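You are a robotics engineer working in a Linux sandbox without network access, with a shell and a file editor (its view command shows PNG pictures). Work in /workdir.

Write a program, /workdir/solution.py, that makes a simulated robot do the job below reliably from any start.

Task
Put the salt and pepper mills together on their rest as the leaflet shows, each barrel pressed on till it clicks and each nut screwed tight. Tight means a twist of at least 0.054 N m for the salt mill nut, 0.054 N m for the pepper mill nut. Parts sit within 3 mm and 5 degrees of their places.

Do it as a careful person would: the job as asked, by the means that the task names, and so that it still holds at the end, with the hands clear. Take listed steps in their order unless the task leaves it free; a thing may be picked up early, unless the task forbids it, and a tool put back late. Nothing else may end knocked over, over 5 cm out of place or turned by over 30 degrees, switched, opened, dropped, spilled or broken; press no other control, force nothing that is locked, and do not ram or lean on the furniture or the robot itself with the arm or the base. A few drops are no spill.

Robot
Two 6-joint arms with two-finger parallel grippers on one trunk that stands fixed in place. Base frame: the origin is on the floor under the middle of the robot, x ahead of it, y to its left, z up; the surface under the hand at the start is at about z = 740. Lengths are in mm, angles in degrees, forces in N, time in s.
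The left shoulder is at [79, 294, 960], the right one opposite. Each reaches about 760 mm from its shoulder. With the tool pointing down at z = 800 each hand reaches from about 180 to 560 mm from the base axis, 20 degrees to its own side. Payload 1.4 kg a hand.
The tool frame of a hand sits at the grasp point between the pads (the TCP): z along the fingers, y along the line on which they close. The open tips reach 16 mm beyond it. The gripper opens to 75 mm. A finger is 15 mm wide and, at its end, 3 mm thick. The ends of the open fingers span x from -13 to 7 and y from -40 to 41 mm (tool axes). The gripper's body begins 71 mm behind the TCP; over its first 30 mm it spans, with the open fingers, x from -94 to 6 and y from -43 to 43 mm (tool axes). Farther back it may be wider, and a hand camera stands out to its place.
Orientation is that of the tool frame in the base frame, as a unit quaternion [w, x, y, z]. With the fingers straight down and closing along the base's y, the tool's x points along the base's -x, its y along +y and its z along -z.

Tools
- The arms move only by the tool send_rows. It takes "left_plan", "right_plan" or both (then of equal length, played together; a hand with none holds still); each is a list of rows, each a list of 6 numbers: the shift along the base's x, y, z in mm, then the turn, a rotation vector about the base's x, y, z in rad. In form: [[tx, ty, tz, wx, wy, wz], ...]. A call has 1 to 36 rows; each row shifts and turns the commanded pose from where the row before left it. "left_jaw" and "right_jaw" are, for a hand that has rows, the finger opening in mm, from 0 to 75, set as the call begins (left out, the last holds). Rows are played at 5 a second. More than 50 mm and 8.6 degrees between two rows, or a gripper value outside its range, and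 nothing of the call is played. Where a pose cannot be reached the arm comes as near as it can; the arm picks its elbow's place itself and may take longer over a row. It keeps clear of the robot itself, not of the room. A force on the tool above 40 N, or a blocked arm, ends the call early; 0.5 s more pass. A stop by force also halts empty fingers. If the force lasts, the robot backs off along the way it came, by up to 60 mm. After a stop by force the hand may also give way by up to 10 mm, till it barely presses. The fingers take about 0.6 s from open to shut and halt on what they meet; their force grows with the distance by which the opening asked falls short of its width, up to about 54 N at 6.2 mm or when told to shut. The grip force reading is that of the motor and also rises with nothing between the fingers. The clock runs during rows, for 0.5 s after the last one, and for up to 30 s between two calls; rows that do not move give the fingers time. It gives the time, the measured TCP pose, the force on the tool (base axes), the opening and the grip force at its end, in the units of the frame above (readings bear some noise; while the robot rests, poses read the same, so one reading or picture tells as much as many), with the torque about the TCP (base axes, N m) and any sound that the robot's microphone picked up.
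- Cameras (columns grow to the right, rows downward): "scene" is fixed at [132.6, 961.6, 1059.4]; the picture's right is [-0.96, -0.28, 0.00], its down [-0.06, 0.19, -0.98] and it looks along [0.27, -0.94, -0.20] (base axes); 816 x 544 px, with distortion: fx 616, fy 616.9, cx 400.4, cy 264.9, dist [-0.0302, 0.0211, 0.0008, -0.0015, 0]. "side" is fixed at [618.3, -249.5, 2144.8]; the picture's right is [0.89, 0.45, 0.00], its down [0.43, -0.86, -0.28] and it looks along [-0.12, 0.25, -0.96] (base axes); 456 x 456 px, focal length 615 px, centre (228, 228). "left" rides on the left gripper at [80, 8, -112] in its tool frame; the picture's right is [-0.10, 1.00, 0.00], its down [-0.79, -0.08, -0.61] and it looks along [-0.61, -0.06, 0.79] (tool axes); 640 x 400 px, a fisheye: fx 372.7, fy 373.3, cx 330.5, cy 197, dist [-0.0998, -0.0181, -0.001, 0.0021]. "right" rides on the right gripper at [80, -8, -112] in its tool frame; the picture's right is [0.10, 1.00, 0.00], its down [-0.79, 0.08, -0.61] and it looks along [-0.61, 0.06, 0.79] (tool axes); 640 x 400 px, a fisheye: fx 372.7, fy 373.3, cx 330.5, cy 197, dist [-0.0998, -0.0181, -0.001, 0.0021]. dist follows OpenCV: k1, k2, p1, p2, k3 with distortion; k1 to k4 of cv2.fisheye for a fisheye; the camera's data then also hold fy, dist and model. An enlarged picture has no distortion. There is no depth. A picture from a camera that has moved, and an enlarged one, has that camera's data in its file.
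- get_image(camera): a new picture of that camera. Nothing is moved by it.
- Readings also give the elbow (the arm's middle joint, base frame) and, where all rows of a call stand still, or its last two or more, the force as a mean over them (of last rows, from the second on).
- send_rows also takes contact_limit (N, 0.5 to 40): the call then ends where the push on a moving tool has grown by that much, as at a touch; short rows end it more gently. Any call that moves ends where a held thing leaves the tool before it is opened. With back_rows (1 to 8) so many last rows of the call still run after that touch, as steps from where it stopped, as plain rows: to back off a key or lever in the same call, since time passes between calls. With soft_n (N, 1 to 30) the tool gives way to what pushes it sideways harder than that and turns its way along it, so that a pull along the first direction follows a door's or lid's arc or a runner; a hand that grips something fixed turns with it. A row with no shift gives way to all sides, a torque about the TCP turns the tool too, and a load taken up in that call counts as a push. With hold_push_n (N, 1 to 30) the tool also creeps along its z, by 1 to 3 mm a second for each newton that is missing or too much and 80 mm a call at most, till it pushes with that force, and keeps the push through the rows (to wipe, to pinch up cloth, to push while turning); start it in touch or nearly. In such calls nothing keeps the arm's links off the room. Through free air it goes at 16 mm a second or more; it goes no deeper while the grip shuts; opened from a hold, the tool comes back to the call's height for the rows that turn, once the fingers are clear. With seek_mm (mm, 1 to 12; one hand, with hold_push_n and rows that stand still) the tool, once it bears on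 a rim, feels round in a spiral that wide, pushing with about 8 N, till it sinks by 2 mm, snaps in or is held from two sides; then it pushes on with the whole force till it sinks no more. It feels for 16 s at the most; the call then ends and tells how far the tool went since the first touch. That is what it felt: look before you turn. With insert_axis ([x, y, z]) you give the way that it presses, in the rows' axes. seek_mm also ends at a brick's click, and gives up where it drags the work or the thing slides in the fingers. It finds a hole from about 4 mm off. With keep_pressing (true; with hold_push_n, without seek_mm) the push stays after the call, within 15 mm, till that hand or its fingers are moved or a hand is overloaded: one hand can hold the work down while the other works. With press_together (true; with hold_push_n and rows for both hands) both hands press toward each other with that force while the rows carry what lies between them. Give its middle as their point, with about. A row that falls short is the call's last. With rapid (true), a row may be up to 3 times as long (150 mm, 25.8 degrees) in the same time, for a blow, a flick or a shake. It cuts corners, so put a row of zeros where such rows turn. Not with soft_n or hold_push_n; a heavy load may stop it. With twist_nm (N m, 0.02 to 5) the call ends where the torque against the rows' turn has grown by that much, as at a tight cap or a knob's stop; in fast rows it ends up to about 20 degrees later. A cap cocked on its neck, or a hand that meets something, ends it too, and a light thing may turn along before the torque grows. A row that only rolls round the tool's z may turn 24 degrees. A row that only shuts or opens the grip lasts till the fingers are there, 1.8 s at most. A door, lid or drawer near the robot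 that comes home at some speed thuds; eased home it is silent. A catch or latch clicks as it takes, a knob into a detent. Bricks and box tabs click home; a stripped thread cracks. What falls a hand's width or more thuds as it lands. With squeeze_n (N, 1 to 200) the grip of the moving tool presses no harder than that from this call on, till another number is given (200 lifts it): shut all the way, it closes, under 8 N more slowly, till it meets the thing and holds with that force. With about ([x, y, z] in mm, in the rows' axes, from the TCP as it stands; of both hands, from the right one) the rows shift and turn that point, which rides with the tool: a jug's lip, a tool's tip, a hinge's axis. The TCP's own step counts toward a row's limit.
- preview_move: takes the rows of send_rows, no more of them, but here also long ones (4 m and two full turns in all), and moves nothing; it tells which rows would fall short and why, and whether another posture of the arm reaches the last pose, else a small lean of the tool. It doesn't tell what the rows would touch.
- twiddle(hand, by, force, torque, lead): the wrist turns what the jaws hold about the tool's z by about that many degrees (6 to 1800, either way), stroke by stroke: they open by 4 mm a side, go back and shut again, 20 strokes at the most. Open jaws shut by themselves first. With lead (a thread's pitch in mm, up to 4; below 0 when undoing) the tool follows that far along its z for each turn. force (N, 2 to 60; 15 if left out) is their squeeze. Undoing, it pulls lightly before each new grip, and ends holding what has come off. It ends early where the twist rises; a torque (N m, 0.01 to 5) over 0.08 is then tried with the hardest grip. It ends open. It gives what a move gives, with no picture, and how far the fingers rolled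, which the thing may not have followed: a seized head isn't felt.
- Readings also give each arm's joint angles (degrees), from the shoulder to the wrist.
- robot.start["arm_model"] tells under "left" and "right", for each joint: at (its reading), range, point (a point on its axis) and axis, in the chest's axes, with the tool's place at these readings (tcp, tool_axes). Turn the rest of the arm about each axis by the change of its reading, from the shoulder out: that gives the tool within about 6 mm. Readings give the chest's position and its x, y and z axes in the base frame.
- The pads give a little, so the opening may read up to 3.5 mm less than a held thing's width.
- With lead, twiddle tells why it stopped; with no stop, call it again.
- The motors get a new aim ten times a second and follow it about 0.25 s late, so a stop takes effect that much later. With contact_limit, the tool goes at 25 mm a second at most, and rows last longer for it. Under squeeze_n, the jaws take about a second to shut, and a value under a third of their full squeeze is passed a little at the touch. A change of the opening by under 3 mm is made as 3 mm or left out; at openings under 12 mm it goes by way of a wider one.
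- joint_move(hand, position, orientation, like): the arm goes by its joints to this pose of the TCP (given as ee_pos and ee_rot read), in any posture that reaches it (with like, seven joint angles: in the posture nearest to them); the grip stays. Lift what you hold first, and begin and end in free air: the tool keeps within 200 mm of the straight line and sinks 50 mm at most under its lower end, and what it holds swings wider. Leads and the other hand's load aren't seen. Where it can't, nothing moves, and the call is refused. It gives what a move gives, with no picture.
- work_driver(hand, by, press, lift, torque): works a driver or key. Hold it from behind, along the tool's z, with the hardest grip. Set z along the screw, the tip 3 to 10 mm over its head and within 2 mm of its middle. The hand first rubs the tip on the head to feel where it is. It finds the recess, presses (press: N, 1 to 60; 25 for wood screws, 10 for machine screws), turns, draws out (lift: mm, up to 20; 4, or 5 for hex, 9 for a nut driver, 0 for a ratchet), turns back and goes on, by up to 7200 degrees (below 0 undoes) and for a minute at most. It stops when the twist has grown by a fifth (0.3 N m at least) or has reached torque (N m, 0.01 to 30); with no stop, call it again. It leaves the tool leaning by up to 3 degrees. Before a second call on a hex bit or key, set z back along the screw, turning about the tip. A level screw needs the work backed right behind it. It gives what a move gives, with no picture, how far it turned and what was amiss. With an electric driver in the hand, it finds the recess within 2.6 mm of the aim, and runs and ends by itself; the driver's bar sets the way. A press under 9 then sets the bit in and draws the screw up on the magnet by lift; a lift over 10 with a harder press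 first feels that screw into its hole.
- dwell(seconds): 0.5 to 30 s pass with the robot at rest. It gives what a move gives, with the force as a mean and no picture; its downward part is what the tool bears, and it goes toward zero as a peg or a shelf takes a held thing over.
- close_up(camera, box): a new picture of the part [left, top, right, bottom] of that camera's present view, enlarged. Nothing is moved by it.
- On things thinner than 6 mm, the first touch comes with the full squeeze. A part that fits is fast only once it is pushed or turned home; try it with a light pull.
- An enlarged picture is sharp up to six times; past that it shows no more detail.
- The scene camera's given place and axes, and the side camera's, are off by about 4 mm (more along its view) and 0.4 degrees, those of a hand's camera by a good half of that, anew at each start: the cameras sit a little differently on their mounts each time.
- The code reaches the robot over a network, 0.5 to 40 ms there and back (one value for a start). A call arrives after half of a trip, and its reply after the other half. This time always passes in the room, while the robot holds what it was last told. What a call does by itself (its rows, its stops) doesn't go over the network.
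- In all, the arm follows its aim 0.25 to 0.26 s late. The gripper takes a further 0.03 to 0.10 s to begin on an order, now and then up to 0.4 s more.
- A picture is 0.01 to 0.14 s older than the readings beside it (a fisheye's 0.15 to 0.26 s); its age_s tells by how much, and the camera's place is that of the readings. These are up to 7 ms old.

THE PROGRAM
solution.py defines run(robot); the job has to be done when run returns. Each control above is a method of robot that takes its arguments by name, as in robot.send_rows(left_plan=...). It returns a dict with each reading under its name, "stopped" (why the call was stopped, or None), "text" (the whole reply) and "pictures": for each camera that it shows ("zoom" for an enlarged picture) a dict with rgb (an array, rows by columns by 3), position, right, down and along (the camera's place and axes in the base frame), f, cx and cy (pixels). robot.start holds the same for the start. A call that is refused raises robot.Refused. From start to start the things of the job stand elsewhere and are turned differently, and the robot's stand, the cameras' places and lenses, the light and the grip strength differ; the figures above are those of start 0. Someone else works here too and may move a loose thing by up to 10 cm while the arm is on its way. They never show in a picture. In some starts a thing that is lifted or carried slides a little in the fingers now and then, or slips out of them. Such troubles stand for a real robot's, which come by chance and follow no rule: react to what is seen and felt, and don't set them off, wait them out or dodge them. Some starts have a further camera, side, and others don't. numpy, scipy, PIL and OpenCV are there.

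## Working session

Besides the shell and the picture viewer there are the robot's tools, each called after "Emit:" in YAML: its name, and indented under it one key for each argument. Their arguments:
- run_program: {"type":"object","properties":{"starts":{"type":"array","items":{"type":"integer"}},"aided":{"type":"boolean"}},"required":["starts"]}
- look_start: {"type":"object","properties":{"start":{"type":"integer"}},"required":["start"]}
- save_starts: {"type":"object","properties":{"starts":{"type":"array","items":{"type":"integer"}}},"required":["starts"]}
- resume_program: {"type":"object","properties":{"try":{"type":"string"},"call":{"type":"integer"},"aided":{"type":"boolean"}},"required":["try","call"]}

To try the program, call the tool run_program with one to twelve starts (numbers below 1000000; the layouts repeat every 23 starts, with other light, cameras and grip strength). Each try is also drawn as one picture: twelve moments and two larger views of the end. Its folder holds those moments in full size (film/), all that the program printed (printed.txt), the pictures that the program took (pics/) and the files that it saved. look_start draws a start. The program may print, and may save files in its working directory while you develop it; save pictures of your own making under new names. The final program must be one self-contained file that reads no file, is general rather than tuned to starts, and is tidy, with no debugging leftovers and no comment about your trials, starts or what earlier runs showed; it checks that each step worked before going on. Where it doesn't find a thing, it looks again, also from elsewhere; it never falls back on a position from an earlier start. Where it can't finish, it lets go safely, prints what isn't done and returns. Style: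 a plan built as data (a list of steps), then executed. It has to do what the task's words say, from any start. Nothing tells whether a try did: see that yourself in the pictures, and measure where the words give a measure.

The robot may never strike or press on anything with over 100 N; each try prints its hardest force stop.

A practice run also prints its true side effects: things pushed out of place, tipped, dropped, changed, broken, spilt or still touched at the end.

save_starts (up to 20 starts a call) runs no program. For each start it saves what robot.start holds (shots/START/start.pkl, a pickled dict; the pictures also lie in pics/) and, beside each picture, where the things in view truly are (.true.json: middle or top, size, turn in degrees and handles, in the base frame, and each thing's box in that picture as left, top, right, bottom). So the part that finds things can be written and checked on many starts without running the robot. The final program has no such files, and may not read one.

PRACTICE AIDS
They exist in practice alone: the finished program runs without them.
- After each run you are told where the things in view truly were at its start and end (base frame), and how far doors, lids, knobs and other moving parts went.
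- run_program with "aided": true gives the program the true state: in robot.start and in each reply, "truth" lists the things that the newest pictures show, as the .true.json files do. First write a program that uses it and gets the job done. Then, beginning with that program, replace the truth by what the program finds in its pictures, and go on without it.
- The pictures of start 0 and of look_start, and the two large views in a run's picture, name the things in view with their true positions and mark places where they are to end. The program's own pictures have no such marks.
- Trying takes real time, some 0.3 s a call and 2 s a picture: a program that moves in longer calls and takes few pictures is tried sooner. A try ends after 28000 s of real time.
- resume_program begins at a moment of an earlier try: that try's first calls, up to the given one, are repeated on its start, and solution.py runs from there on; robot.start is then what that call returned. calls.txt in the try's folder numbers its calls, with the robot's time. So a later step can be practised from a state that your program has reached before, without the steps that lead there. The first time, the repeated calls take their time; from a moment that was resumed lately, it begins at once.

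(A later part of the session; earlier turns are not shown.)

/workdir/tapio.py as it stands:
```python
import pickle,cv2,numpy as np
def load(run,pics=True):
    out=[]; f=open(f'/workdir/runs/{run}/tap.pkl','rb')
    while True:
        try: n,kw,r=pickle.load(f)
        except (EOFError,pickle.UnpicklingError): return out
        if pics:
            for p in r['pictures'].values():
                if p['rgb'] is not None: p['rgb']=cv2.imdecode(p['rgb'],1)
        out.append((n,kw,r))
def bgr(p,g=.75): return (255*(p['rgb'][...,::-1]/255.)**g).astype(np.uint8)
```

```bash
cd /workdir; cat m/c_vision.py; cat lg.sh lr.sh; cat mock.py; cat x2.py
```

```text
from b_shapes import *


# ---------------------------------------------------------------- pictures and model fitting

FINGER_HULLS = [Hull([(x, y, z) for x, z, thick in outline for y in (0, thick)]) for outline in (
    ((5.5, 15, 2.8), (-6.5, 14, 2.8), (6.5, -14, 7), (-27, -14, 5)),
    ((6.5, -14, 7), (-27, -14, 5), (6, -55, 24), (6, -71, 24), (-70, -58, 20), (-70, -71, 24)))]
PALM_HULL = Hull(box_corners((-94, -45, -101), (6, 45, -70)))
Fit = namedtuple('Fit', 'pose support points surprise information pull')


def hand_hides(eye, points, opening, grow):
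    """Which points the hand hides from the eye, all in tool axes."""
    hidden = PALM_HULL.hides(eye, points, grow)
    for mirror, hull in itertools.product(([1, 1, 1], [1, -1, 1]), FINGER_HULLS):
        hidden |= hull.hides(eye * mirror - [0, opening / 2, 0], points * mirror - [0, opening / 2, 0], grow)
    return hidden


def thinned(edges, count):
    return pick_edges(edges, np.linspace(0, len(edges.points) - 1, count).astype(int))


def sample(image, pixels):
    flat = pixels.reshape(-1, 2).astype(np.float32)
    grid = np.resize(flat, (len(flat) // 1024 + 1, 1024, 2))
    values = cv2.remap(image, grid, None, cv2.INTER_LINEAR, borderMode=cv2.BORDER_REPLICATE)
    return values.reshape(-1, image.shape[2])[:len(flat)].reshape(pixels.shape[:-1] + (-1,))


class View:
    """An enlarged picture, with its edges as a field of doubled angles at several scales."""

    def __init__(self, picture):
        self.rgb = picture['rgb']
        self.f, self.centre = picture['f'], np.array([picture['cx'], picture['cy']]) - 0.5
        self.size = np.array(self.rgb.shape[1::-1])
        self.image = cv2.GaussianBlur((self.rgb.astype(np.float32) / 255 + 0.01) ** 0.7, (0, 0), 0.8)
        gx, gy = (cv2.Sobel(self.image, -1, *order, scale=1 / 8) for order in ((1, 0), (0, 1)))
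        doubled = np.dstack([(gx * gx - gy * gy).sum(2), 2 * (gx * gy).sum(2)])
        power = np.hypot(doubled[..., 0], doubled[..., 1])
        self.floor = max(0.009, 3.5 * np.sqrt(np.percentile(power[::4, ::4], 35)))
        self.contrast = np.sqrt(power)
        crest = cv2.Canny((gx * 8000).astype(np.int16), (gy * 8000).astype(np.int16), 16, 16, L2gradient=True) > 0
        self.fields = {'crest': doubled * (crest / (power + self.floor ** 2))[..., None].astype(np.float32)}

    def field(self, level):
        if level not in self.fields:
            pooled = cv2.resize(self.fields['crest'], None, fx=0.5 ** level, fy=0.5 ** level, interpolation=cv2.INTER_AREA)
            pooled = cv2.GaussianBlur(pooled, (0, 0), 0.9) * np.float32(2.4 * 2 ** level)
            self.fields[level] = pooled / np.maximum(np.hypot(pooled[..., :1], pooled[..., 1:]), 1)
        return self.fields[level]

    def project(self, points):
        return points[..., :2] / np.maximum(points[..., 2:], 1) * self.f + self.centre

    def rays(self, pixels):
        return np.concatenate([(pixels - self.centre) / self.f, np.ones(pixels.shape[:-1] + (1,))], -1)

    def holds(self, pixels, margin=4):
        return ((pixels > margin) & (pixels < self.size - 1 - margin)).all(-1)

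    def agreement(self, edges, level):
        """How well the picture bears out each edge sample (camera axes), from 0 to 1, and its pixel."""
        P, T = edges
        pixels = self.project(P)
        tx, ty = T[..., 0] * P[..., 2] - P[..., 0] * T[..., 2], T[..., 1] * P[..., 2] - P[..., 1] * T[..., 2]
        seen = sample(self.field(level), (pixels + 0.5) * 0.5 ** level - 0.5)
        along = np.maximum((seen[..., 0] * (ty * ty - tx * tx) - seen[..., 1] * 2 * tx * ty) / (tx * tx + ty * ty + 1e-9), 0)
        return along ** 2 / (np.hypot(seen[..., 0], seen[..., 1]) + 1e-3), pixels

    def relief(self, edges):
        """How much a short piece round each edge sample stands out, from 0 to 1, and its stroke in the picture."""
        piece = self.project(edges.points[..., None, :] + edges.tangents[..., None, :] * np.linspace(-0.9, 0.9, 4)[:, None])
        stroke = piece[..., -1, :] - piece[..., 0, :]
        a, b = (sample(self.image, piece + unit(stroke)[..., None, ::-1] * [side, -side]).mean(-2) for side in (1.3, -1.3))
        contrast = np.linalg.norm(a - b, axis=-1) / (np.linalg.norm(a + b, axis=-1) / 2 + 0.3)
        return contrast / (contrast + 0.08), stroke

    def match(self, edges, reach):
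        """The nearest edge across each sample: its weight, its offset in pixels, and the sample's plane."""
        P, T = edges
        pixels, plane = self.project(P), unit(np.cross(T, P))
        normal = unit(plane[:, :2])
        tangent = normal[:, ::-1] * [1, -1]
        offsets = np.arange(-int(reach) - 3, int(reach) + 4)
        strip = sample(self.image, pixels[:, None, None] + offsets[:, None, None] * normal[:, None, None]
                       + np.array([-1.5, 0, 1.5])[:, None] * tangent[:, None, None])
        across = ((strip[:, 2:] - strip[:, :-2]).mean(2) ** 2).sum(-1) / 4
        along = ((strip[:, 1:-1, 2] - strip[:, 1:-1, 0]) ** 2).sum(-1) / 9
        quality = across / (across + self.floor ** 2 + 6 * along)
        slope = np.sqrt(across)
        peak = (slope[:, 1:-1] >= slope[:, :-2]) & (slope[:, 1:-1] > slope[:, 2:])
        merit = peak * quality[:, 1:-1] * slope[:, 1:-1] ** 0.3 * np.exp(-0.5 * (offsets[2:-2] / (0.6 * reach)) ** 2)
        i, j = np.arange(len(P)), merit.argmax(1)
        a, b, c = slope[i, j], slope[i, j + 1], slope[i, j + 2]
        offset = offsets[j + 2] + np.clip(0.5 * (a - c) / np.minimum(a - 2 * b + c, -1e-9), -0.5, 0.5)
        return (merit[i, j] > 0) * quality[i, j + 1] * self.holds(pixels), offset, plane


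def normal_motion(view, T, edges, plane):
    """Pixels that each edge sample (in the thing's axes) moves across itself for a twist of the thing."""
    pixels_a_mm = view.f / carry(T, edges.points)[:, 2] / np.linalg.norm(plane[:, :2], axis=1)
    own = plane @ T[:3, :3]
    return np.c_[own, np.cross(edges.points, own)] * pixels_a_mm[:, None]


def twisted(T, twists):
    out = shift(*twists[:, :3].T)
    out[:, :3, :3] = Rotation.from_rotvec(twists[:, 3:]).as_matrix()
    return T @ out


def best_apart(places, scores, gap, count):
    """Indices of the best scores whose places keep at least the gap between them."""
    chosen, free = [], np.ones(len(scores), bool)
    while free.any() and len(chosen) < count:
        chosen.append(np.where(free, scores, -np.inf).argmax())
        free &= np.abs(places - places[chosen[-1]]).max(1) > gap
    return chosen


def search(view, T, root, edges):
    """Likely poses within a Gaussian prior about T; the columns of root are its axes."""
    seen = moved_edges(T, edges)
    motion = normal_motion(view, T, edges, unit(np.cross(seen.tangents, seen.points))) @ root
    _, spread, axes = np.linalg.svd(motion / np.sqrt(len(motion)), full_matrices=False)
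    spread, basis = np.maximum(spread, 1e-3), root @ axes.T
    level = 1
    while level < 5 and np.prod(2 * np.floor(3.5 * spread / 2 ** level) + 1) > 4000:
        level += 1
    places, reach = np.zeros((1, 6)), 3.5 * spread
    for level in range(level, 0, -1):
        steps = np.minimum(np.floor(reach / 2 ** level), 20)
        places = (places[:, None] + grid(*(np.arange(-n, n + 1) * 2 ** level for n in steps))).reshape(-1, 6)
        odds = ((places / spread) ** 2).sum(1)
        places, odds = places[odds < 20], odds[odds < 20]
        agreement, pixels = view.agreement(moved_edges(twisted(T, places / spread @ basis.T), thinned(edges, 100)), level)
        scores = (agreement * view.holds(pixels)).mean(1) - 0.008 * odds
        places = places[best_apart(places, scores, 1.5 * 2 ** level, 5 if level > 1 else 3)]
        reach = np.minimum(3.5 * spread, 2 ** (level - 1))
    return twisted(T, places / spread @ basis.T)


def refine(view, T, prior, root, edges_at):
    """Gauss-Newton on the edges from the pose T, held to the Gaussian prior."""
    for step, reach in enumerate((4, 4, 3, 2.5, 2, 2)):
        if step in (0, 3):
            edges = edges_at(T)
        if len(edges.points) < 12:
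            return None
        weight, offset, plane = view.match(moved_edges(T, edges), reach)
        motion = normal_motion(view, T, edges, plane)
        support = (weight / (1 + (offset / 1.2) ** 4)).mean()
        weight = weight / (1 + (2.5 * offset / reach) ** 2) ** 2 / 0.7 ** 2
        information = motion.T @ (motion * weight[:, None])
        off = to_twist(inverse(prior) @ T)
        pull = motion.T @ (weight * offset) + information @ off
        sigmas = np.linalg.solve(root.T @ information @ root + np.eye(6), root.T @ pull)
        T = prior @ from_twist(root @ sigmas)
    return Fit(T, support, edges.points, sigmas @ sigmas, information, pull)


def fit(view, prior, covariance, edges_at):
    """The best pose of a thing in camera axes, given a prior and its visible edges for any pose."""
    values, vectors = np.linalg.eigh(covariance)
    root = vectors * np.sqrt(np.maximum(values, 1e-12))
    edges = edges_at(prior)
    if len(edges.points) < 12:
        return None
    fits = [refine(view, T, prior, root, edges_at) for T in search(view, prior, root, edges)]
    return max(filter(None, fits), key=lambda found: found.support - 0.008 * found.surprise, default=None)


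class Template:
    """A shape's edges from every direction, to try many poses at once."""

    def __init__(self, shape):
        self.shape = shape
        angles = np.arange(0, 181, 5) * DEG if shape.round else [0.0]
        views = [thinned(shape.edges(shape.centre + 400 * np.array([np.sin(a), 0, np.cos(a)])), 120) for a in angles]
        self.edges = Edges(*(np.array(field, np.float32) for field in zip(*views)))

    def scores(self, view, open_view, poses, level, every):
        """The mean agreement for each pose in camera axes; what the picture cannot show counts a little."""
        which = np.zeros(len(poses), int)
        if self.shape.round:
            eye = unit(inverse(poses)[:, :3, 3] - self.shape.centre)
            which = np.round(np.arccos(eye[:, 2]) / (5 * DEG)).astype(int)
            poses = poses @ spin(2, np.arctan2(eye[:, 1], eye[:, 0]))
        edges = Edges(*(field[:, every // 2::every][which] for field in self.edges))
        agreement, pixels = view.agreement(moved_edges(poses.astype(np.float32), edges), level)
        cells = np.clip(pixels / 8, 0, np.array(open_view.shape[::-1]) - 1).astype(int)
        return np.where(view.holds(pixels) & open_view[cells[..., 1], cells[..., 0]], agreement, 0.15).mean(1)


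def detect(view, camera, open_view, template, resting, spots, count):
    """The best (score, pose) for a shape that lies on the table as resting says.

    spots(step) gives the places on the table to try; open_view marks the 8 px cells that show the table.
    """
    shape, from_base = template.shape, inverse(camera)
    size = np.ptp(shape.corners, axis=0)
    period = shape.period if not shape.round else 2 * np.pi * (abs(resting[2, 2]) < 0.5)
    anywhere = spots(20)
    if not len(anywhere):
        return []
    pixels_a_mm = view.f / np.percentile(carry(from_base, np.c_[anywhere, np.full(len(anywhere), TABLE)])[:, 2], 30)
    level = int(np.clip(np.log2(pixels_a_mm * np.sort(size)[1] / 6), 1, 4))
    step = 1.2 * 2 ** level / pixels_a_mm
    turns = max(1, round(period * size.max() / 2.5 / step))
    turn_step = period / turns
    places = spots(step)
    places = np.c_[np.repeat(places, turns, 0), np.tile(np.arange(turns) * turn_step, len(places))]

    def poses(at):
        return shift(at[:, 0], at[:, 1], TABLE) @ spin(2, at[:, 2]) @ resting

    def rate(at, level, every):
        return np.concatenate([template.scores(view, open_view, from_base @ poses(part), level, every)
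                               for part in np.array_split(at, len(at) // 8000 + 1)])

    if not len(places):
        return []
    places = places[np.argsort(-rate(places, level, 6))[:1500]]
    places = places[best_apart(places / [step, step, turn_step + 1e-9], rate(places, level, 2), 1.5, 6 * count)]
    around = grid([-1, 0, 1], [-1, 0, 1], [-1, 0, 1] if period else [0])
    for _ in range(level + 1):
        step, turn_step, level = step / 2, turn_step / 2, max(level - 1, 1)
        trials = places[:, None] + around * [step, step, turn_step]
        scores = rate(trials.reshape(-1, 3), level, 1).reshape(len(places), -1)
        places, scores = trials[np.arange(len(places)), scores.argmax(1)], scores.max(1)
    return [(scores[i], poses(places)[i]) for i in best_apart(places[:, :2], scores, size.min() / 2, count)]
#!/bin/bash
# lg.sh run step [max lines]
sed -n "/===== $2 /,\$p" /workdir/runs/$1/log.txt | grep -v "^  File\|^    [a-z~^]\|^     *[~^]" | cut -c1-140 | grep -v "${4:-zzzz}" | head -${3:-100}
#!/bin/bash
# lr.sh run from to [exclude]
awk -F'[][]' -v a=$2 -v b=$3 '$2>=a && $2<=b' /workdir/runs/$1/log.txt | grep -v "${4:-zzzz}" | sed -E 's/ +/ /g; s/\[ /[/g' | cut -c1-${5:-150}
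# kinematic dry run of the plan on the true layouts: no pictures, no contacts
import sys,os,pickle,time,numpy as np
from replay import module
from lay import things
m=module('/workdir/solution.py')
from scipy.spatial.transform import Rotation
class Mock:
    class Refused(Exception): pass
    def __init__(s,st):
        s.start=pickle.load(open(f'/workdir/shots/{st}/start.pkl','rb')); s.r=dict(s.start,stopped=None,text='click',pictures={}); s.rows=0; s.calls=0
        s.T={side:m.forward(side,m.joint_readings(side,s.start)) for side in m.SIDES}; s.width=20
    def send_rows(s,**kw):
        s.calls+=1
        for side in m.SIDES:
            if f'{side}_plan' not in kw: continue
            k=3 if kw.get('rapid') else 1
            for row in kw[f'{side}_plan']:
                s.rows+=1
                if np.linalg.norm(row[:3])>50*k or np.linalg.norm(row[3:])>.15*k: raise s.Refused(str(row))
                s.T[side]=m.pose(s.T[side][:3,3]+row[:3],Rotation.from_rotvec(row[3:]).as_matrix()@s.T[side][:3,:3])
            T=s.T[side]; q,room=m.joints_for(side,T)
            s.r=dict(s.r); s.r[f'{side}_joint angles']=np.insert(np.degrees(q),2,0); s.r[f'{side}_ee_pos']=T[:3,3]; s.r[f'{side}_ee_rot']=np.roll(Rotation.from_matrix(T[:3,:3]).as_quat(),1)
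            if f'{side}_jaw' in kw: s.r[f'{side}_opening']=kw[f'{side}_jaw'] or s.width
        return s.r
def setup(st,quiet=True):
    robot=Mock(st); job=m.Job(robot); sc=job.scene; T=things(st); rng=np.random.default_rng(st)
    sc.look=lambda arm,*t,**k:[True]*len(t)
    for t in T:
        kind=t['name'].split()[-1]
        if kind not in m.SHAPES: continue
        c=t['centre']; P=m.shift(c[0],c[1],740)@m.spin(2,np.radians(t['yaw']))@m.SHAPES[kind].restings[kind=='barrel']
        if kind=='shaft': P=m.shift(c[0],c[1],753)
        x=sc.add(kind,None,P,m.lying(P,1,1),m.lying(P,8,6)); x.tones=[float('salt' in t['name'])]
    a,b=[x.pose[:3,3] for x in sc.of_kind('shaft')]
    h=sc.add('holder',None,m.shift(*((a+b)/2-[0,0,13]))@m.spin(2,np.arctan2(*(a-b)[1::-1])),m.spread(1,1,1,1,1,1),m.spread(1,1,1,1,1,1))
    for x in sc.of_kind('shaft'): x.hang_on(h)
    for kind in m.PARTS:
        while len(sc.of_kind(kind))<2:
            p=np.r_[rng.uniform(300,650),rng.uniform(-350,350),740]
            if np.linalg.norm(m.skins(sc.things)[:,:2]-p[:2],axis=1).min()>50:
                x=sc.add(kind,None,m.shift(*p)@m.SHAPES[kind].restings[kind=='barrel'],m.spread(1,1,1,1,1,1),m.spread(1,1,1,1,1,1)); x.tones=[0.5]
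    sc.busy[:]=0; job.planner.take_stock()
    g=m.Job.grip
    def grip(arm,part): robot.width=m.PARTS[part.kind].width-1; g(job,arm,part)
    job.grip=grip
    return robot,job
if __name__=='__main__':
    for st in map(int,sys.argv[1].split(',')):
        robot,job=setup(st); out=[]; t0=time.time()
        def note(tag,*a):
            if tag=='plan': out.append(f'{a[0].kind[:3]}:{a[1].side[0]}{m.PITCHES[tuple(a[2])]/m.DEG:.0f}/{a[4]:.0f}')
            if tag=='place' and not a[1]: out.append('STOP')
            if tag=='stroke': c=a[0]; out.append(f'[hold {c[0].side[0]}{np.degrees(np.arccos(-c[1][2,2])):.0f} turn {np.degrees(np.arccos(-c[3][2,2])):.0f} {c[4]/m.DEG:.0f} m{a[1]:.0f}]')
            if tag=='TROUBLE':
                out.append(f'<<{a[0]}>>')
                if len(sys.argv)>2: import traceback; traceback.print_exc()
        m.note=note; m.experiment=lambda *a:None
        for step in m.PLAN[3:]:
            r=job.attempt(step)
            if r: out.append('FAIL '+step.words); break
        print(st,f'{time.time()-t0:.0f}s {robot.calls}c',' '.join(out),flush=True)
def run(robot):
    t0=time.time(); first=0
    if RESUME: job=restore(robot,f'/workdir/runs/{RESUME[0]}/ck_{RESUME[1]}.pkl'); first=RESUME[1]
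    else: job=Job(Tap(robot))
    try:
        for k,step in list(enumerate(PLAN))[first:LAST]:
            checkpoint(job,k); log('=====',k,step.words,f'clock {STATE["tap"].clock:.0f} real {time.time()-t0:.0f} cpu {time.process_time():.0f}')
            reason=job.attempt(step)
            if reason: print('FAIL',k,step.words,reason); log('FAIL',reason); break
        else: checkpoint(job,k+1); log('===== end',k+1); print('DONE')
    except Exception as e:
        log(traceback.format_exc()[-1200:]); print('CRASH',k,step.words,repr(e))
    print(f'real {time.time()-t0:.0f}',STATE['tap'].n,'calls; troubles',STATE.get('troubles',0))
```

```bash
cd /workdir; ls; ls pics | head -50; ls runs | tr '\n' ' '
```

```text
build.py
cal2.py
calib.pkl
calib.py
calib2.pkl
det.pkl
dev.py
ed.py
errm.py
errm2.py
keys.pkl
lay.py
lg.sh
lr.sh
m
m_018
m_020
mk.sh
mock.py
mont.py
obs.pkl
old
par.pkl
path285.pkl
pics
replay.py
runs
shapes0.py
shots
solution.py
src
start0
survey.pkl
t_a.py
t_arm.py
t_blk.py
t_burr.py
t_cal.py
t_crop.py
t_dbg.py
t_det.py
t_det2.py
t_det3.py
t_fin.py
t_fin2.py
t_fr.py
t_key2.py
t_key3.py
t_key3b.py
t_keys.py
t_obs.py
t_ov.py
t_r.py
t_x4.py
tapio.py
x1.py
x2.py
x3.py
x4.py
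a.png
m.png
m1.png
m2.png
001_start0 004_start1 005_start0 006_start1 007_start2 008_start2 009_start12 009_start4 010_start18 011_start0 012_start0 013_start0 014_start0 014_start1 014_start10 014_start16 014_start19 014_start7 015_start0 015_start10 016_start0 016_start10 017_start0 017_start10 018_start0 018_start10 019_start0 020_start10 021_start0 021_start13 021_start14 021_start18 021_start19 021_start2 021_start3 021_start4 021_start5 021_start7 021_start8 021_start9 
```

View /workdir/start0/pics/000_scene.png

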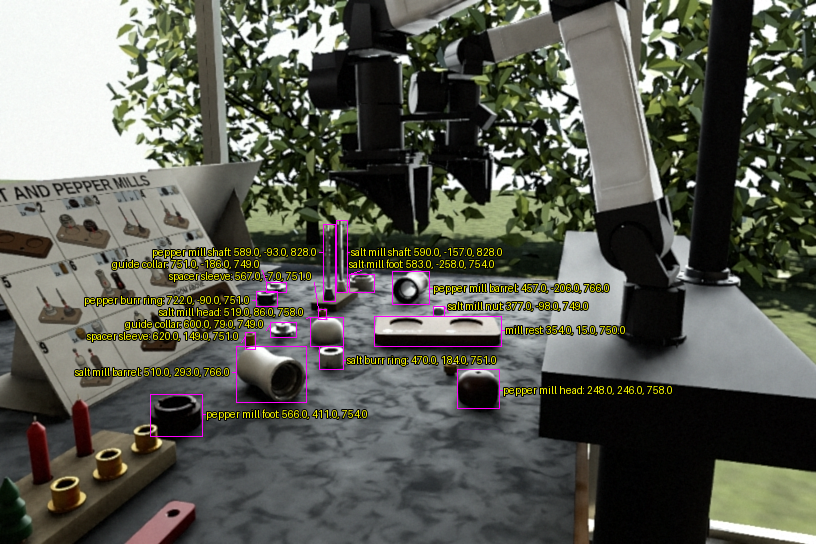

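```bash
cd /workdir; for s in 0 3 8 9; do echo start $s; grep "=====" runs/021_start$s/log.txt | cut -c1-110; done; cat t_blk.py; cat ed.py; cat replay.py | head -40
```

```text
start 0
[0] ===== 0 find the rest clock 0 real 0 cpu 1
[14] ===== 1 calibrate the arms clock 24 real 26 cpu 3
[29] ===== 2 find the parts clock 49 real 50 cpu 4
[95] ===== 3 fit the salt mill's foot clock 129 real 257 cpu 43
[128] ===== 5 fit the salt mill's shaft clock 167 real 302 cpu 46
[165] ===== 7 fit the salt mill's ring clock 213 real 349 cpu 49
[196] ===== 9 fit the salt mill's sleeve clock 260 real 398 cpu 52
[237] ===== 11 fit the salt mill's barrel clock 306 real 451 cpu 53
[302] ===== 12 press home the salt mill's barrel clock 402 real 576 cpu 57
start 3
[0] ===== 0 find the rest clock 0 real 0 cpu 1
[8] ===== 1 calibrate the arms clock 10 real 10 cpu 2
[23] ===== 2 find the parts clock 35 real 32 cpu 3
[85] ===== 3 fit the salt mill's foot clock 116 real 239 cpu 42
[125] ===== 5 fit the salt mill's shaft clock 164 real 288 cpu 46
[159] ===== 7 fit the salt mill's ring clock 206 real 327 cpu 48
[191] ===== 9 fit the salt mill's sleeve clock 253 real 371 cpu 51
[229] ===== 11 fit the salt mill's barrel clock 300 real 421 cpu 53
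[289] ===== 12 press home the salt mill's barrel clock 389 real 531 cpu 64
start 8
[0] ===== 0 find the rest clock 0 real 0 cpu 1
[11] ===== 1 calibrate the arms clock 17 real 18 cpu 2
[26] ===== 2 find the parts clock 43 real 44 cpu 4
[85] ===== 3 fit the salt mill's foot clock 121 real 232 cpu 40
[119] ===== 5 fit the salt mill's shaft clock 164 real 276 cpu 43
[155] ===== 7 fit the salt mill's ring clock 204 real 314 cpu 45
[192] ===== 9 fit the salt mill's sleeve clock 257 real 367 cpu 48
[228] ===== 11 fit the salt mill's barrel clock 301 real 417 cpu 50
[322] ===== 12 press home the salt mill's barrel clock 438 real 587 cpu 62
start 9
[0] ===== 0 find the rest clock 0 real 0 cpu 1
[11] ===== 1 calibrate the arms clock 17 real 20 cpu 2
[26] ===== 2 find the parts clock 42 real 47 cpu 4
[92] ===== 4 fit the pepper mill's foot clock 123 real 249 cpu 42
[130] ===== 6 fit the pepper mill's shaft clock 167 real 295 cpu 45
[169] ===== 8 fit the pepper mill's ring clock 207 real 333 cpu 47
[215] ===== 10 fit the pepper mill's sleeve clock 267 real 400 cpu 50
[279] ===== 13 fit the pepper mill's barrel clock 357 real 494 cpu 56
[323] ===== 14 press home the pepper mill's barrel clock 417 real 566 cpu 59
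import pickle,sys,numpy as np
from replay import module
m=module('/workdir/solution.py'); from scipy.spatial.transform import Rotation
np.set_printoptions(precision=1,suppress=True,linewidth=200)
def calls(run):
    f=open(f'/workdir/runs/{run}/tap.pkl','rb'); n,k,r=pickle.load(f); sent={s:m.forward(s,m.joint_readings(s,r)) for s in m.SIDES}; i=0
    while True:
        try: n,k,r=pickle.load(f)
        except EOFError: return
        i+=1
        if n!='send_rows': yield i,None,k,r,None,None; continue
        s='left' if 'left_plan' in k else 'right'; T=sent[s]; rows=k[s+'_plan']
        import re; g=re.search(r'stopped in row (\d+)',r['stopped'] or '')
        for row in rows[:int(g[1]) if g else None]: T=m.pose(T[:3,3]+row[:3],Rotation.from_rotvec(row[3:]).as_matrix()@T[:3,:3])
        q=m.joint_readings(s,r); yield i,s,k,r,T,q
        sent[s]=m.forward(s,q) if r['stopped'] else T
if __name__=='__main__':
  for run in sys.argv[1:]:
    prev=None; shown=0
    for i,s,k,r,T,q in calls(run):
        if not s: continue
        M=m.forward(s,q); d=m.step_between(M,T)
        line=f"{i} {s} pitch {np.degrees(np.arccos(-M[2,2])):.0f} lag {np.linalg.norm(d[:3]):.0f}mm {np.degrees(np.linalg.norm(d[3:])):.0f}deg dq {np.degrees(m.joints_for(s,T)[0]-q)} F {r[s+'_force']}"
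        if r['stopped'] and 'blocked' in r['stopped'] and shown<3: print(run,prev); print(run,line,'BLOCKED'); shown+=1
        if 'snap' in r['text']: print(run,line,'SNAP')
        prev=line
def sub(f,a,b,n=1):
    f='/workdir/'+f; s=open(f).read(); assert s.count(a)==n,(f,a,s.count(a)); open(f,'w').write(s.replace(a,b))
def cut(f,a,b,new):
    "replace from the start of a up to the start of b"
    f='/workdir/'+f; s=open(f).read(); assert s.count(a)==1,(f,a,s.count(a)); i=s.index(a); j=s.index(b,i+1) if b else len(s); open(f,'w').write(s[:i]+new+s[j:])
import pickle,cv2,glob,os,sys,numpy as np
from tapio import load
class Fake:
    class Refused(Exception): pass
    def __init__(s,run):
        s.calls=load(run,False); s.start=s.calls[0][2]; s.k=0
        s.files=sorted(glob.glob(f'/workdir/runs/{run}/pics/*_zoom.png'),key=lambda f:int(os.path.basename(f).split('_')[0])); s.p=0
        n=sum(c[0]=='close_up' for c in s.calls); s.files=s.files[-n:]
    def __getattr__(s,name):
        def call(**kw):
            s.k+=1
            if s.k>=len(s.calls): raise SystemExit('end of replay')
            n,_,r=s.calls[s.k]
            assert n==name,(s.k,n,name)
            if name=='close_up':
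                r['pictures']['zoom']['rgb']=cv2.imread(s.files[s.p])[...,::-1].copy(); s.file=s.files[s.p]; s.p+=1
            return r
        return call
def module(path):
    import types; m=types.ModuleType('sol'); sys.modules['sol']=m; exec(compile(open(path).read(),path,'exec'),m.__dict__); return m
```

```bash
cd /workdir; ./lg.sh 021_start9 3 150 | cut -c1-150
```

```text
(no output)
```

```bash
cd /workdir; ./lg.sh 021_start9 4 260 "key" | sed -E 's/ +/ /g; s/\[ /[/g' | cut -c1-120 | awk 'NR<=260' | grep -v "see rest"
```

```text
[92] ===== 4 fit the pepper mill's foot clock 123 real 249 cpu 42
[92] PLAN foot at [338.3 234.2 754. ] left pitch 24 bearing 170 pick 0.0 total 0.1
[94] v57 l see foot 0.61 s2 n527 d[0.7 -0.3 -1.1 -0.1 -0.1] 
[96] v58 l see foot 0.55 s1 n498 d[0.4 0.1 -0.6 -0.1 -0.1] 
[102] grip foot 53.1 force [-0.4 0.3 -0.2] pads on part [0.7 0.2 17.7]
[104] v59 l see foot 0.61 s1 n454 d[0.6 -0.1 -0.1 0.1 -0.3] 
[104] place 0.039247078928886285 True [611.2 137.7 756. ]
[107] v61 l see foot 0.63 s0 n447 d[0.2 -0.1 -0.2 0. -0.1] 
[107] line_up miss [1.1 3.5 8.2] turn [0.4 0.1 0.9]
[109] v62 l see foot 0.64 s0 n456 d[0.2 -0. -0.1 0. -0.1] 
[109] line_up miss [-1.7 2.5 -2.6] turn [0.4 0.6 0.4]
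[111] v63 l see foot 0.65 s0 n451 d[0.1 -0. -0.1 0. -0. ] 
[111] line_up miss [1.1 0.1 -0.9] turn [-0.1 -0. -0.1]
[112] lower 23.1 miss [-0.8 0.2 -1.2] F [1.5 -0.1 0.3]
[113] lower 18.1 miss [1.4 -1.7 3.2] F [-4.6 1.2 -0.5]
[114] lower 13.1 miss [-1.6 -0.8 -0.1] F [5.6 -1.2 -1.1]
[115] lower 10.6 miss [-1.6 -0.9 1.5] F [0.3 -0.3 -0.3]
[116] lower 8.1 miss [2. -1.4 4. ] F [-4.7 0.9 -0.8]
[117] lower 5.6 miss [-0.2 -0.4 -0.6] F [3. -0.6 0. ]
[118] lower 3.1 miss [-0.3 -0.3 0. ] F [0.6 -0.5 -0.3]
[119] lower 0.6 miss [-0.3 0. 0.7] F [-1.4 0.1 0.4]
[120] lower -1.9 miss [-0.4 0.2 2. ] F [-2.1 1.5 -0.5]
[121] lower -4.4 miss [-0.1 0.1 4.6] F [-1. 0.9 0.6]
[122] lower -6.9 miss [0.2 -0. 6.6] F [-0.8 0.1 1.3]
[123] lower -9.4 miss [0.4 -0.2 9. ] F [-0.2 0.7 3.4]
[124] lower -11.9 miss [0.4 -0.2 11.2] F [-0.8 1.6 2.5]
[125] lower -14.4 miss [0.4 -0.2 13.6] F [-1.4 0.5 4.2]
[126] lower -16.9 miss [0.5 -0.4 16.1] F [-2.4 0.8 4.5]
[126] met -0.8175052547951509
[130] v64 l see foot 0.65 s0 n453 d[0.3 -0.1 0.2 0.1 -0.1] 
[130] SEATED pepper foot [0.2 -0.1 0.2] tilt 0.1 TRUE foot(613.0,136.0,767.0 y170.0 t0)
[130] ===== 6 fit the pepper mill's shaft clock 167 real 295 cpu 45
[130] PLAN shaft at [530.5 -16.5 827.4] left pitch 30 bearing 190 pick 0.1 total 0.2
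[132] v65 l see shaft 0.66 s8 n393 d[-0.1 -0.3 -1.5 1. 1.6] 
[134] v66 l see shaft 0.60 s8 n391 d[0.6 -0.8 -0.2 -0.1 0.2] 
[140] grip shaft 5.3 force [-0.7 0.8 0.1] pads on part [-0.6 -0.3 70.9]
[142] v67 l see shaft 0.66 s3 n159 d[0. -0.2 0.9 -0.5 -0.1] 
[142] place 0.07644550122747155 True [611.1 137.7 756.3]
[144] v68 l see shaft 0.56 s7 n162 d[-0.5 0.4 0.4 0.6 -0.2] 
[144] v68 l see foot 0.67 s1 n388 d[-0.1 0.1 -0. -0.1 0. ] 
[144] line_up miss [-3.2 -0.2 2.1] turn [0.2 1. -0.5]
[146] v69 l see shaft 0.60 s6 n159 d[-0.8 0.6 1. 0.6 -0.3] 
[146] v69 l see foot 0.69 s2 n398 d[-0.3 0.3 0.3 0. 0. ] 
[146] line_up miss [-3.7 0.6 -9.6] turn [0.4 1.2 -0.3]
[148] v70 l see shaft 0.58 s4 n162 d[-0.5 0.2 0.5 0.3 0.1] 
[148] v70 l see foot 0.67 s1 n392 d[-0.4 0.2 0.3 0. 0.1] 
[148] line_up miss [-1.2 0.1 -3.7] turn [0.3 0.7 -0.1]
[149] lower 25.3 miss [0.6 -0.2 1.8] F [4.7 -1.2 -1. ]
[150] lower 20.3 miss [0.8 -0.3 3.5] F [0.4 0.4 -0.4]
[151] lower 15.3 miss [1.9 0.7 8.4] F [-4.4 0.6 -0.9]
[152] lower 10.3 miss [1.8 0.6 8.9] F [0.7 -0.4 -0.7]
[153] lower 7.8 miss [1.1 1.1 8.8] F [0.1 -1. 0.2]
[154] lower 5.3 miss [-0.4 1.5 7.5] F [-3.8 0.3 -0.8]
[155] lower 5.3 miss [-0.2 1.4 7.5] F [-0.7 -0.5 -0.7]
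[156] lower 5.3 miss [-0.5 0.9 7.4] F [1.4 0.5 -0.6]
[157] lower 2.8 miss [-0. -0.1 6.8] F [-1.4 1. -0.2]
[158] lower 0.3 miss [0.1 -0.2 9.1] F [0.7 0.8 2.2]
[159] lower -2.2 miss [0.3 0. 11.6] F [0.9 -0.3 2.9]
[160] lower -4.7 miss [0.5 -0.1 13.9] F [1.7 0.1 2.4]
[161] lower -7.2 miss [0.4 -0.1 15.8] F [-2.3 0.7 2.7]
[162] lower -9.7 miss [2.2 -0.8 15.7] F [2.1 -0.8 -0.8]
[163] lower -12.2 miss [1.7 -0.5 11.7] F [-0.1 0.6 1.4]
[164] lower -14.7 miss [1.7 -0.7 13.8] F [-1. 0.8 2.9]
[165] lower -17.2 miss [1.6 -0.7 16.1] F [0.3 -0.4 3.9]
[165] met -1.1396295839703043
[169] v71 l see shaft 0.68 s1 n386 d[0.5 -0.1 0.1 -0.1 -0.2] 
[169] SEATED pepper shaft [0.2 0.1 0.6] tilt 0.2 TRUE foot(612.0,137.0,767.0 y170.0 t0) shaft(612.0,137.0,829.0 y-18.0 t
[169] ===== 8 fit the pepper mill's ring clock 207 real 333 cpu 47
[169] PLAN ring at [343.2 -13.3 751. ] left pitch 54 bearing 180 pick 1.5 total 4.6
[171] v72 l see ring 0.82 s3 n153 d[-0.8 1.3 -0.7 -0.4 0.1] 
[173] v73 l see ring 0.75 s1 n170 d[-0.2 0.2 -0.1 -0.5 -0.1] 
[178] grip ring 33.0 force [-0.2 -0. 0.3] pads on part [0.2 -0.4 20.8]
[180] v74 l see ring 0.87 s1 n106 d[0.1 -0.2 -0.1 0.5 -0. ] 
[180] place 2.6812376885125735 True [611.1 137.7 773.4]
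[182] v75 l see ring 0.89 s0 n102 d[-0.2 -0. 0.1 0.1 -0. ] 
[182] v75 l see shaft 0.66 s4 n134 d[-2.1 1.3 -1.3 0.1 0.2] 
[182] line_up miss [-3.7 -0.4 0.1] turn [0.4 1.5 -0.5]
[184] v76 l see ring 0.87 s0 n100 d[-0.1 -0. 0. 0.1 -0.1] 
[184] v76 l see shaft 0.63 s1 n138 d[-1. -0. -0.1 0. 0.1] 
[184] line_up miss [-0.8 0.5 -2. ] turn [0.2 0.8 -0.1]
[186] v77 l see ring 0.79 s0 n91 d[-0.2 0.1 0.1 -0. -0.3] 
[186] v77 l see foot 0.63 s10 n310 d[-0.7 0.5 -0.1 -0. -0.3] 
[186] line_up miss [-2.4 2.4 0.3] turn [-0. 0.1 0.1]
[188] v78 l see ring 0.82 s2 n100 d[-0.2 0.1 0.2 -0. -0.6] 
[188] v78 l see foot 0.62 s7 n309 d[-1. 0.4 0.1 -0. -0.1] 
[188] line_up miss [-0.7 1.8 -2. ] turn [0. 0.1 0.1]
[189] lower 17.6 miss [-0.8 1.3 -1.6] F [-1. 0. -1.]
[190] lower 15.1 miss [1. 0.3 -0.8] F [0.5 0.4 0.2]
[191] lower 12.6 miss [1.8 -0.1 1.8] F [0.5 0.2 -0.2]
[192] lower 12.6 miss [1.7 -0. 1.7] F [0.6 -1.1 -0.4]
[193] lower 12.6 miss [-0.7 0.4 -0.3] F [0.3 -0.7 -0.3]
[194] lower 10.1 miss [-0.7 0.5 1.2] F [-0.6 -0.3 -0.9]
[195] lower 7.6 miss [-0.1 0.4 3.6] F [0.1 -0.9 -1.2]
[196] lower 5.1 miss [0.7 0.2 5.7] F [-1.4 -0.2 0.2]
[197] lower 2.6 miss [1.9 -0.6 7.9] F [-2.6 0.2 2.6]
[198] lower 0.1 miss [2.1 -0.6 10.2] F [-3. 1.6 2.6]
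[199] lower -2.4 miss [2.7 -0.6 12.7] F [-3.6 0. 3. ]
[200] lower -4.9 miss [3.2 -0.7 15.2] F [-3.7 1.1 3.7]
[201] lower -7.4 miss [3.5 -0.7 17.6] F [-5.4 2.2 5.5]
[202] wiggle 10.2 -> 9.8 [-0.5 0.3 -0.3]
[203] wiggle 10.2 -> 6.7 [0.1 0.5 -0.9]
[204] lower 4.2 miss [-0.2 -0.4 2.1] F [-0.2 0.6 -0.1]
[205] lower 1.7 miss [0.2 -0.4 4.5] F [-0.1 0.1 -0.4]
[206] lower -0.8 miss [-0.6 -0.1 3.5] F [0.4 -0.3 -0.3]
[207] lower -3.3 miss [-0.5 -0.1 3.7] F [0.9 0.2 -0.4]
[208] lower -5.8 miss [0.4 -0.6 6. ] F [-0.7 0.8 -0.5]
[209] lower -8.3 miss [0.7 -0.7 8.4] F [-1.5 -0.1 0.8]
[210] lower -10.8 miss [1. -0.8 10.9] F [-1.2 0.9 2.5]
[211] lower -13.3 miss [0.9 -0.7 12.6] F [-5.8 2.3 5.6]
[211] met -0.6936044791083305
[215] v79 l see ring 0.79 s1 n96 d[0.1 0.1 0.3 0. -0.1] 
[215] SEATED pepper ring [-0.1 -0.3 0.5] tilt 0.2 TRUE foot(613.0,136.0,767.0 y168.0 t0) shaft(613.0,137.0,829.0 y-20.0 
[215] ===== 10 fit the pepper mill's sleeve clock 267 real 400 cpu 50
[215] PLAN sleeve at [658.5 -139.2 751. ] right pitch 36 bearing 20 pick 0.8 total 11.0
[218] v80 r see sleeve 0.91 s2 n224 d[-0.6 -1.5 1.2 -0.3 -0.4] 
[220] v81 r see sleeve 0.90 s1 n208 d[-0.7 -0.1 0.1 -0.2 -0.1] 
[223] grip sleeve 13.9 force [-0.5 -0.1 0.3] pads on part [0.5 0.1 14.2]
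[225] v82 r see sleeve 0.69 s1 n131 d[-0. -0. 0.7 -0.1 -0.2] 
[225] place 10.715430677517972 False [420. -10. 740.]
[227] v83 r see sleeve 0.80 s1 n137 d[-0.5 -0.4 0.2 -0.2 -0.2] 
[229] lower 9.8 miss [-0.5 1.3 -0.3] F [1.3 1.3 -0.6]
[230] lower 7.3 miss [-0.6 0.7 0.2] F [-0.4 -0.3 0.3]
[231] lower 4.8 miss [0.1 0.4 -0.2] F [-1.8 -0.9 1.1]
[232] lower 2.3 miss [0.6 -0.2 0.5] F [-0.1 -0.9 0.3]
[233] lower -0.2 miss [0.6 -0.3 -0.3] F [-0.7 0.7 0.5]
[234] lower -2.7 miss [2.1 0.9 2.6] F [1.5 0.1 0.4]
[235] lower -5.2 miss [3.4 2.9 4.6] F [0.4 -0.5 1.9]
[236] lower -7.7 miss [4.3 3.6 7. ] F [0.8 -0.8 2.3]
[237] lower -10.2 miss [5.4 4.7 9.7] F [0. 0. 2.]
[238] lower -12.7 miss [7.6 6.3 11.9] F [-0.8 -0.6 4.7]
[242] v84 r see sleeve 0.90 s0 n220 d[1.1 0.3 0. 0.1 -0.2] 
[242] PLAN sleeve at [428.1 -3.6 751. ] left pitch 51 bearing 300 pick 1.4 total 2.3
[245] v85 l see sleeve 0.88 s2 n209 d[-0.8 1.3 -0.2 -0.4 -0. ] 
[247] v86 l see sleeve 0.83 s14 n192 d[0.4 2. 0.5 -0.7 -0.5] 
[250] grip sleeve 14.2 force [-0.2 0.2 0.7] pads on part [-0.5 -0.8 14.4]
[252] v87 l see sleeve 0.86 s1 n70 d[0.2 -0.4 -0.4 0.2 0.3] 
[252] place 1.026172910199752 True [610.8 137.5 793.5]
[254] v88 l see sleeve 0.80 s1 n93 d[0. -0. -0. 0.4 -0.2] 
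[254] v88 l see shaft 0.61 s4 n100 d[-0.3 2.6 0.1 0.4 -0.2] 
[254] line_up miss [-2.1 -5.8 5.3] turn [0. 0.2 -0.1]
[256] v89 l see sleeve 0.79 s0 n96 d[0.2 -0.1 -0. 0.2 -0.1] 
[256] v89 l see shaft 0.66 s9 n143 d[-0.9 -0.3 0.1 0.2 -0.1] 
[256] line_up miss [-0.2 -1.6 2.7] turn [0.1 -0.1 0.3]
[257] lower 143.2 miss [-0.5 0.5 0.5] F [0.7 0.5 -0.1]
[258] lower 138.2 miss [0.6 0.6 1.5] F [0.4 0.2 0.8]
[259] lower 133.2 miss [-0.1 0.9 -0.1] F [-0.8 0. -0.6]
[260] lower 128.2 miss [-1.2 -0.4 -0.5] F [-2.4 1.8 -0.3]
[261] lower 128.2 miss [-0.7 -0.3 -1.6] F [-3.5 0.5 -0.9]
[262] lower 125.7 miss [0.2 -0.8 -1. ] F [-1.4 -1.1 0.5]
[263] lower 123.2 miss [0.6 0.8 -0.1] F [0.5 -0.2 0.3]
[264] lower 120.7 miss [0.8 0.8 0.5] F [0.7 -0.1 0.1]
[265] lower 118.2 miss [1.7 1. -1.2] F [2.7 -0.7 -0.6]
[266] lower 115.7 miss [1.8 0.6 -0.3] F [0.2 0.5 0.7]
[267] lower 113.2 miss [0.9 0.9 -0.8] F [-0.2 0.2 0.2]
[268] lower 110.7 miss [1.5 0.6 0.6] F [0.3 -0.4 0.6]
[269] lower 108.2 miss [1.9 0.6 0.7] F [0. 0.8 1. ]
[270] lower 105.7 miss [0.8 0.9 -0.1] F [0.8 0.3 -0.2]
[271] lower 20.5 miss [1. 1.2 -0.7] F [0.1 0.3 0.6]
[272] lower 18.0 miss [0.1 0.9 -1.5] F [-1.4 0. 0.9]
[273] lower 15.5 miss [1.3 0.2 0.9] F [0. 0.5 0.6]
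[274] lower 13.0 miss [1. 0.3 -0.1] F [0.4 0. 1.2]
[275] lower 10.5 miss [1.2 0.2 -0.2] F [0.4 0.2 0.4]
[275] met 10.334015497332643
[279] v90 l see sleeve 0.69 s14 n115 d[-0.2 1.3 1. -0.4 -0. ] 
[279] SEATED pepper sleeve [0.4 1. 1. ] tilt 0.6 TRUE foot(613.0,137.0,767.0 y168.0 t0) shaft(613.0,137.0,829.0 y-20.0 t
[279] ===== 13 fit the pepper mill's barrel clock 357 real 494 cpu 56
[279] PLAN barrel at [433.1 -275.7 766.4] left pitch 57 bearing 30 pick 6.0 total 7.2
[282] v91 l see barrel 0.88 s1 n177 d[-4. 1.7 -0.2 0. -0.2] MOVED
[284] v92 l see barrel 0.86 s0 n217 d[-0.1 -0.3 0.2 -0. -0.1] 
[292] grip barrel 45.9 force [0.2 -0.3 1.8] pads on part [1.2 1.1 45.1]
[294] v93 l see barrel 0.79 s3 n168 d[-0.5 -0.7 -0.4 -0.4 -0.2] 
[294] place 1.100383026175823 True [610.7 137.4 782.5]
[297] v94 l see barrel 0.76 s1 n132 d[0.2 -0.2 -0.1 -0.2 0.2] 
[297] v94 l see shaft 0.67 s6 n55 d[-0.9 3.1 1.2 0.3 0. ] 
[297] line_up miss [-8. -3.3 -11.1] turn [0.7 3. -0.3]
[299] v95 l see barrel 0.77 s0 n130 d[0.2 -0.1 -0.1 -0.1 0.1] 
[299] v95 l see shaft 0.68 s6 n74 d[-1.3 0.1 0.2 0.3 0. ] 
[299] line_up miss [-2.7 -1.8 -12.2] turn [0.2 1.6 -0. ]
[301] v96 l see barrel 0.78 s0 n132 d[0.1 -0. -0.1 0.1 0.2] 
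[301] v96 l see shaft 0.52 s4 n65 d[1.2 0.9 -0.1 0.2 -0.9] 
[301] line_up miss [0.2 -0.6 -3.5] turn [-0.2 0.4 0.1]
[303] v97 l see barrel 0.73 s1 n132 d[-0.2 0.1 0.1 0. 0. ] 
[303] v97 l see foot 0.74 s1 n97 d[-0.2 -0. -0.5 0.2 0.2] 
[303] line_up miss [3.6 0.1 0.4] turn [-0.4 -0.8 0.2]
[305] v98 l see barrel 0.66 s1 n129 d[-0.2 0.2 0.1 0.1 -0. ] 
[305] v98 l see foot 0.63 s1 n174 d[0. -0.1 -0.3 0.1 0.1] 
[305] line_up miss [0.3 1.4 -2.8] turn [-0. -0.1 0.2]
[306] lower 23.5 miss [0.3 0.8 3.7] F [-2.7 1. 0. ]
[307] lower 18.5 miss [-1.2 -0.3 1. ] F [-0.1 -0.1 -0.6]
[308] lower 13.5 miss [1. -2. 4.6] F [-0.1 0.3 -0.3]
[309] lower 8.5 miss [-1. 0.8 3.7] F [-1.5 -0.1 0.5]
[310] lower 6.0 miss [-0.1 0.4 2.1] F [-0.7 0.8 -0.5]
[311] lower 3.5 miss [0.4 0.3 3.6] F [-3.2 2.1 0.8]
[312] lower 1.0 miss [1.4 0.1 6.1] F [0.4 0.3 1.5]
[313] lower -1.5 miss [2.6 -0.2 8.4] F [-0.7 -0.5 2.1]
[314] lower -4.0 miss [4.2 -0.7 10.9] F [-2. 0.4 1.5]
[315] lower -6.5 miss [5.3 -1. 12.8] F [-1.3 -0.8 2.1]
[316] lower -9.0 miss [7.6 -1.7 15. ] F [-3.6 0.5 2.7]
[317] lower -11.5 miss [9.2 -2.2 17.4] F [-2.3 -0.2 1.4]
[318] lower -14.0 miss [11.4 -3.1 19.5] F [-1.5 -0.7 2.7]
[319] lower -16.5 miss [12.6 -3.6 22. ] F [-1. -0.2 3.3]
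[319] met 5.465559341196808
[323] v99 l see barrel 0.77 s2 n175 d[0.3 0.6 0.9 0.4 -2.7] MOVED
[323] SEATED pepper barrel [0.2 0.5 6.6] tilt 2.7 TRUE foot(613.0,137.0,767.0 y168.0 t0) shaft(614.0,137.0,829.0 y-20.0 
[323] ===== 14 press home the pepper mill's barrel clock 417 real 566 cpu 59
[325] v100 l see barrel 0.07 s0 n229 d[-0.2 -0.4 -0. 0. 0. ] 
[326] v101 l see barrel 0.08 s0 n223 d[0.3 -0.1 0.5 0. -0. ] 
[326] TROUBLE the barrel is not where it should be
[330] v102 l see barrel 0.19 s3 n315 d[0.5 -0.4 -0.2 -0.1 0.5] 
[331] v103 l see barrel 0.70 s9 n253 d[1.2 -0.2 7.6 6.6 15.4] MOVED
[333] v104 l see barrel 0.78 s2 n161 d[-0.9 -1.2 -0. -0.3 0. ] 
[335] v105 l see barrel 0.79 s2 n203 d[-0.6 -0.9 -0.1 -0.2 0.1] 
[343] press 5 [-15.6 5.7 -22.6] [-1. 0.2 2.2 50. -10. 10. ]
[344] press 10 [-19.6 8.2 -27.3] [-1.8 0.9 6.1 120. 10. -40. ]
[345] press 15 [-21.2 9.4 -29.7] [-1.5 0.4 11. 240. 20. 0. ]
[346] press 20 [-24.2 12.1 -32.2] [-0.9 -0.2 15.6 320. -30. 20. ]
[347] !! send_rows stopped in row 11 (left hand): the arm was blocked (hand on something outside); the commanded pose is
[347] TROUBLE the left arm was stopped: stopped in row 11 (left hand): the arm was blocked (hand on something outside); 
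[351] v106 l see barrel 0.21 s13 n193 d[3.4 -0.7 11.7 -3.3 2.1] MOVED
[352] v107 l see barrel 0.38 s11 n126 d[5.9 1.2 13.3 -8.9 12.1] MOVED
[352] TROUBLE the barrel is not where it should be
[356] v108 l see barrel 0.26 s3 n310 d[-0. 0.4 0.8 0.5 -0. ] 
[357] v109 l see barrel 0.72 s7 n326 d[-0.8 0.7 6.9 -4.4 -14.5] MOVED
[359] v110 l see barrel 0.75 s1 n244 d[-0. 0.2 -0.2 -0.3 -0. ] 
[361] v111 l see barrel 0.83 s1 n289 d[0.1 -0.1 -0.3 -0. -0. ] 
[369] press 5 [4.7 2.8 1.3] [-0.6 0.7 6.2 50. -80. 0. ]
[370] press 10 [6.2 4.4 -1.7] [-0.3 0.9 11.3 70. -80. 0. ]
[371] press 15 [5.6 5.4 -3.3] [0.3 0.5 16.5 0. -120. 0. ]
[372] press 20 [3.8 5.9 -6.6] [-0.6 1. 20.3 -10. -140. -10. ]
[373] !! send_rows stopped in row 9 (left hand): the arm was blocked (hand on something outside); the commanded pose is 
[373] TROUBLE the left arm was stopped: stopped in row 9 (left hand): the arm was blocked (hand on something outside); t
[377] v112 l see barrel 0.76 s26 n257 d[1.3 -0.4 0.4 -8.1 5.2] MOVED
[379] v113 l see barrel 0.81 s15 n298 d[-0.1 -0.1 -1.4 0.2 7.7] MOVED
[379] TROUBLE a pose is beyond the reach of the left arm
[383] v114 l see barrel 0.73 s13 n242 d[-0.2 0.2 1.5 -0.4 -6.9] MOVED
[385] v115 l see barrel 0.80 s10 n268 d[-0.1 -1.2 -0.2 3. -4.8] MOVED
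[393] press 5 [-3.2 -1.2 -4.8] [-1. -0.4 3.9 -60. -40. 10. ]
[394] press 10 [-2.5 -3.8 -7.7] [-1.6 -0. 8.6 -160. -50. -40. ]
[395] !! send_rows stopped in row 12 (left hand): the arm was blocked (hand on something outside); the commanded pose is
```

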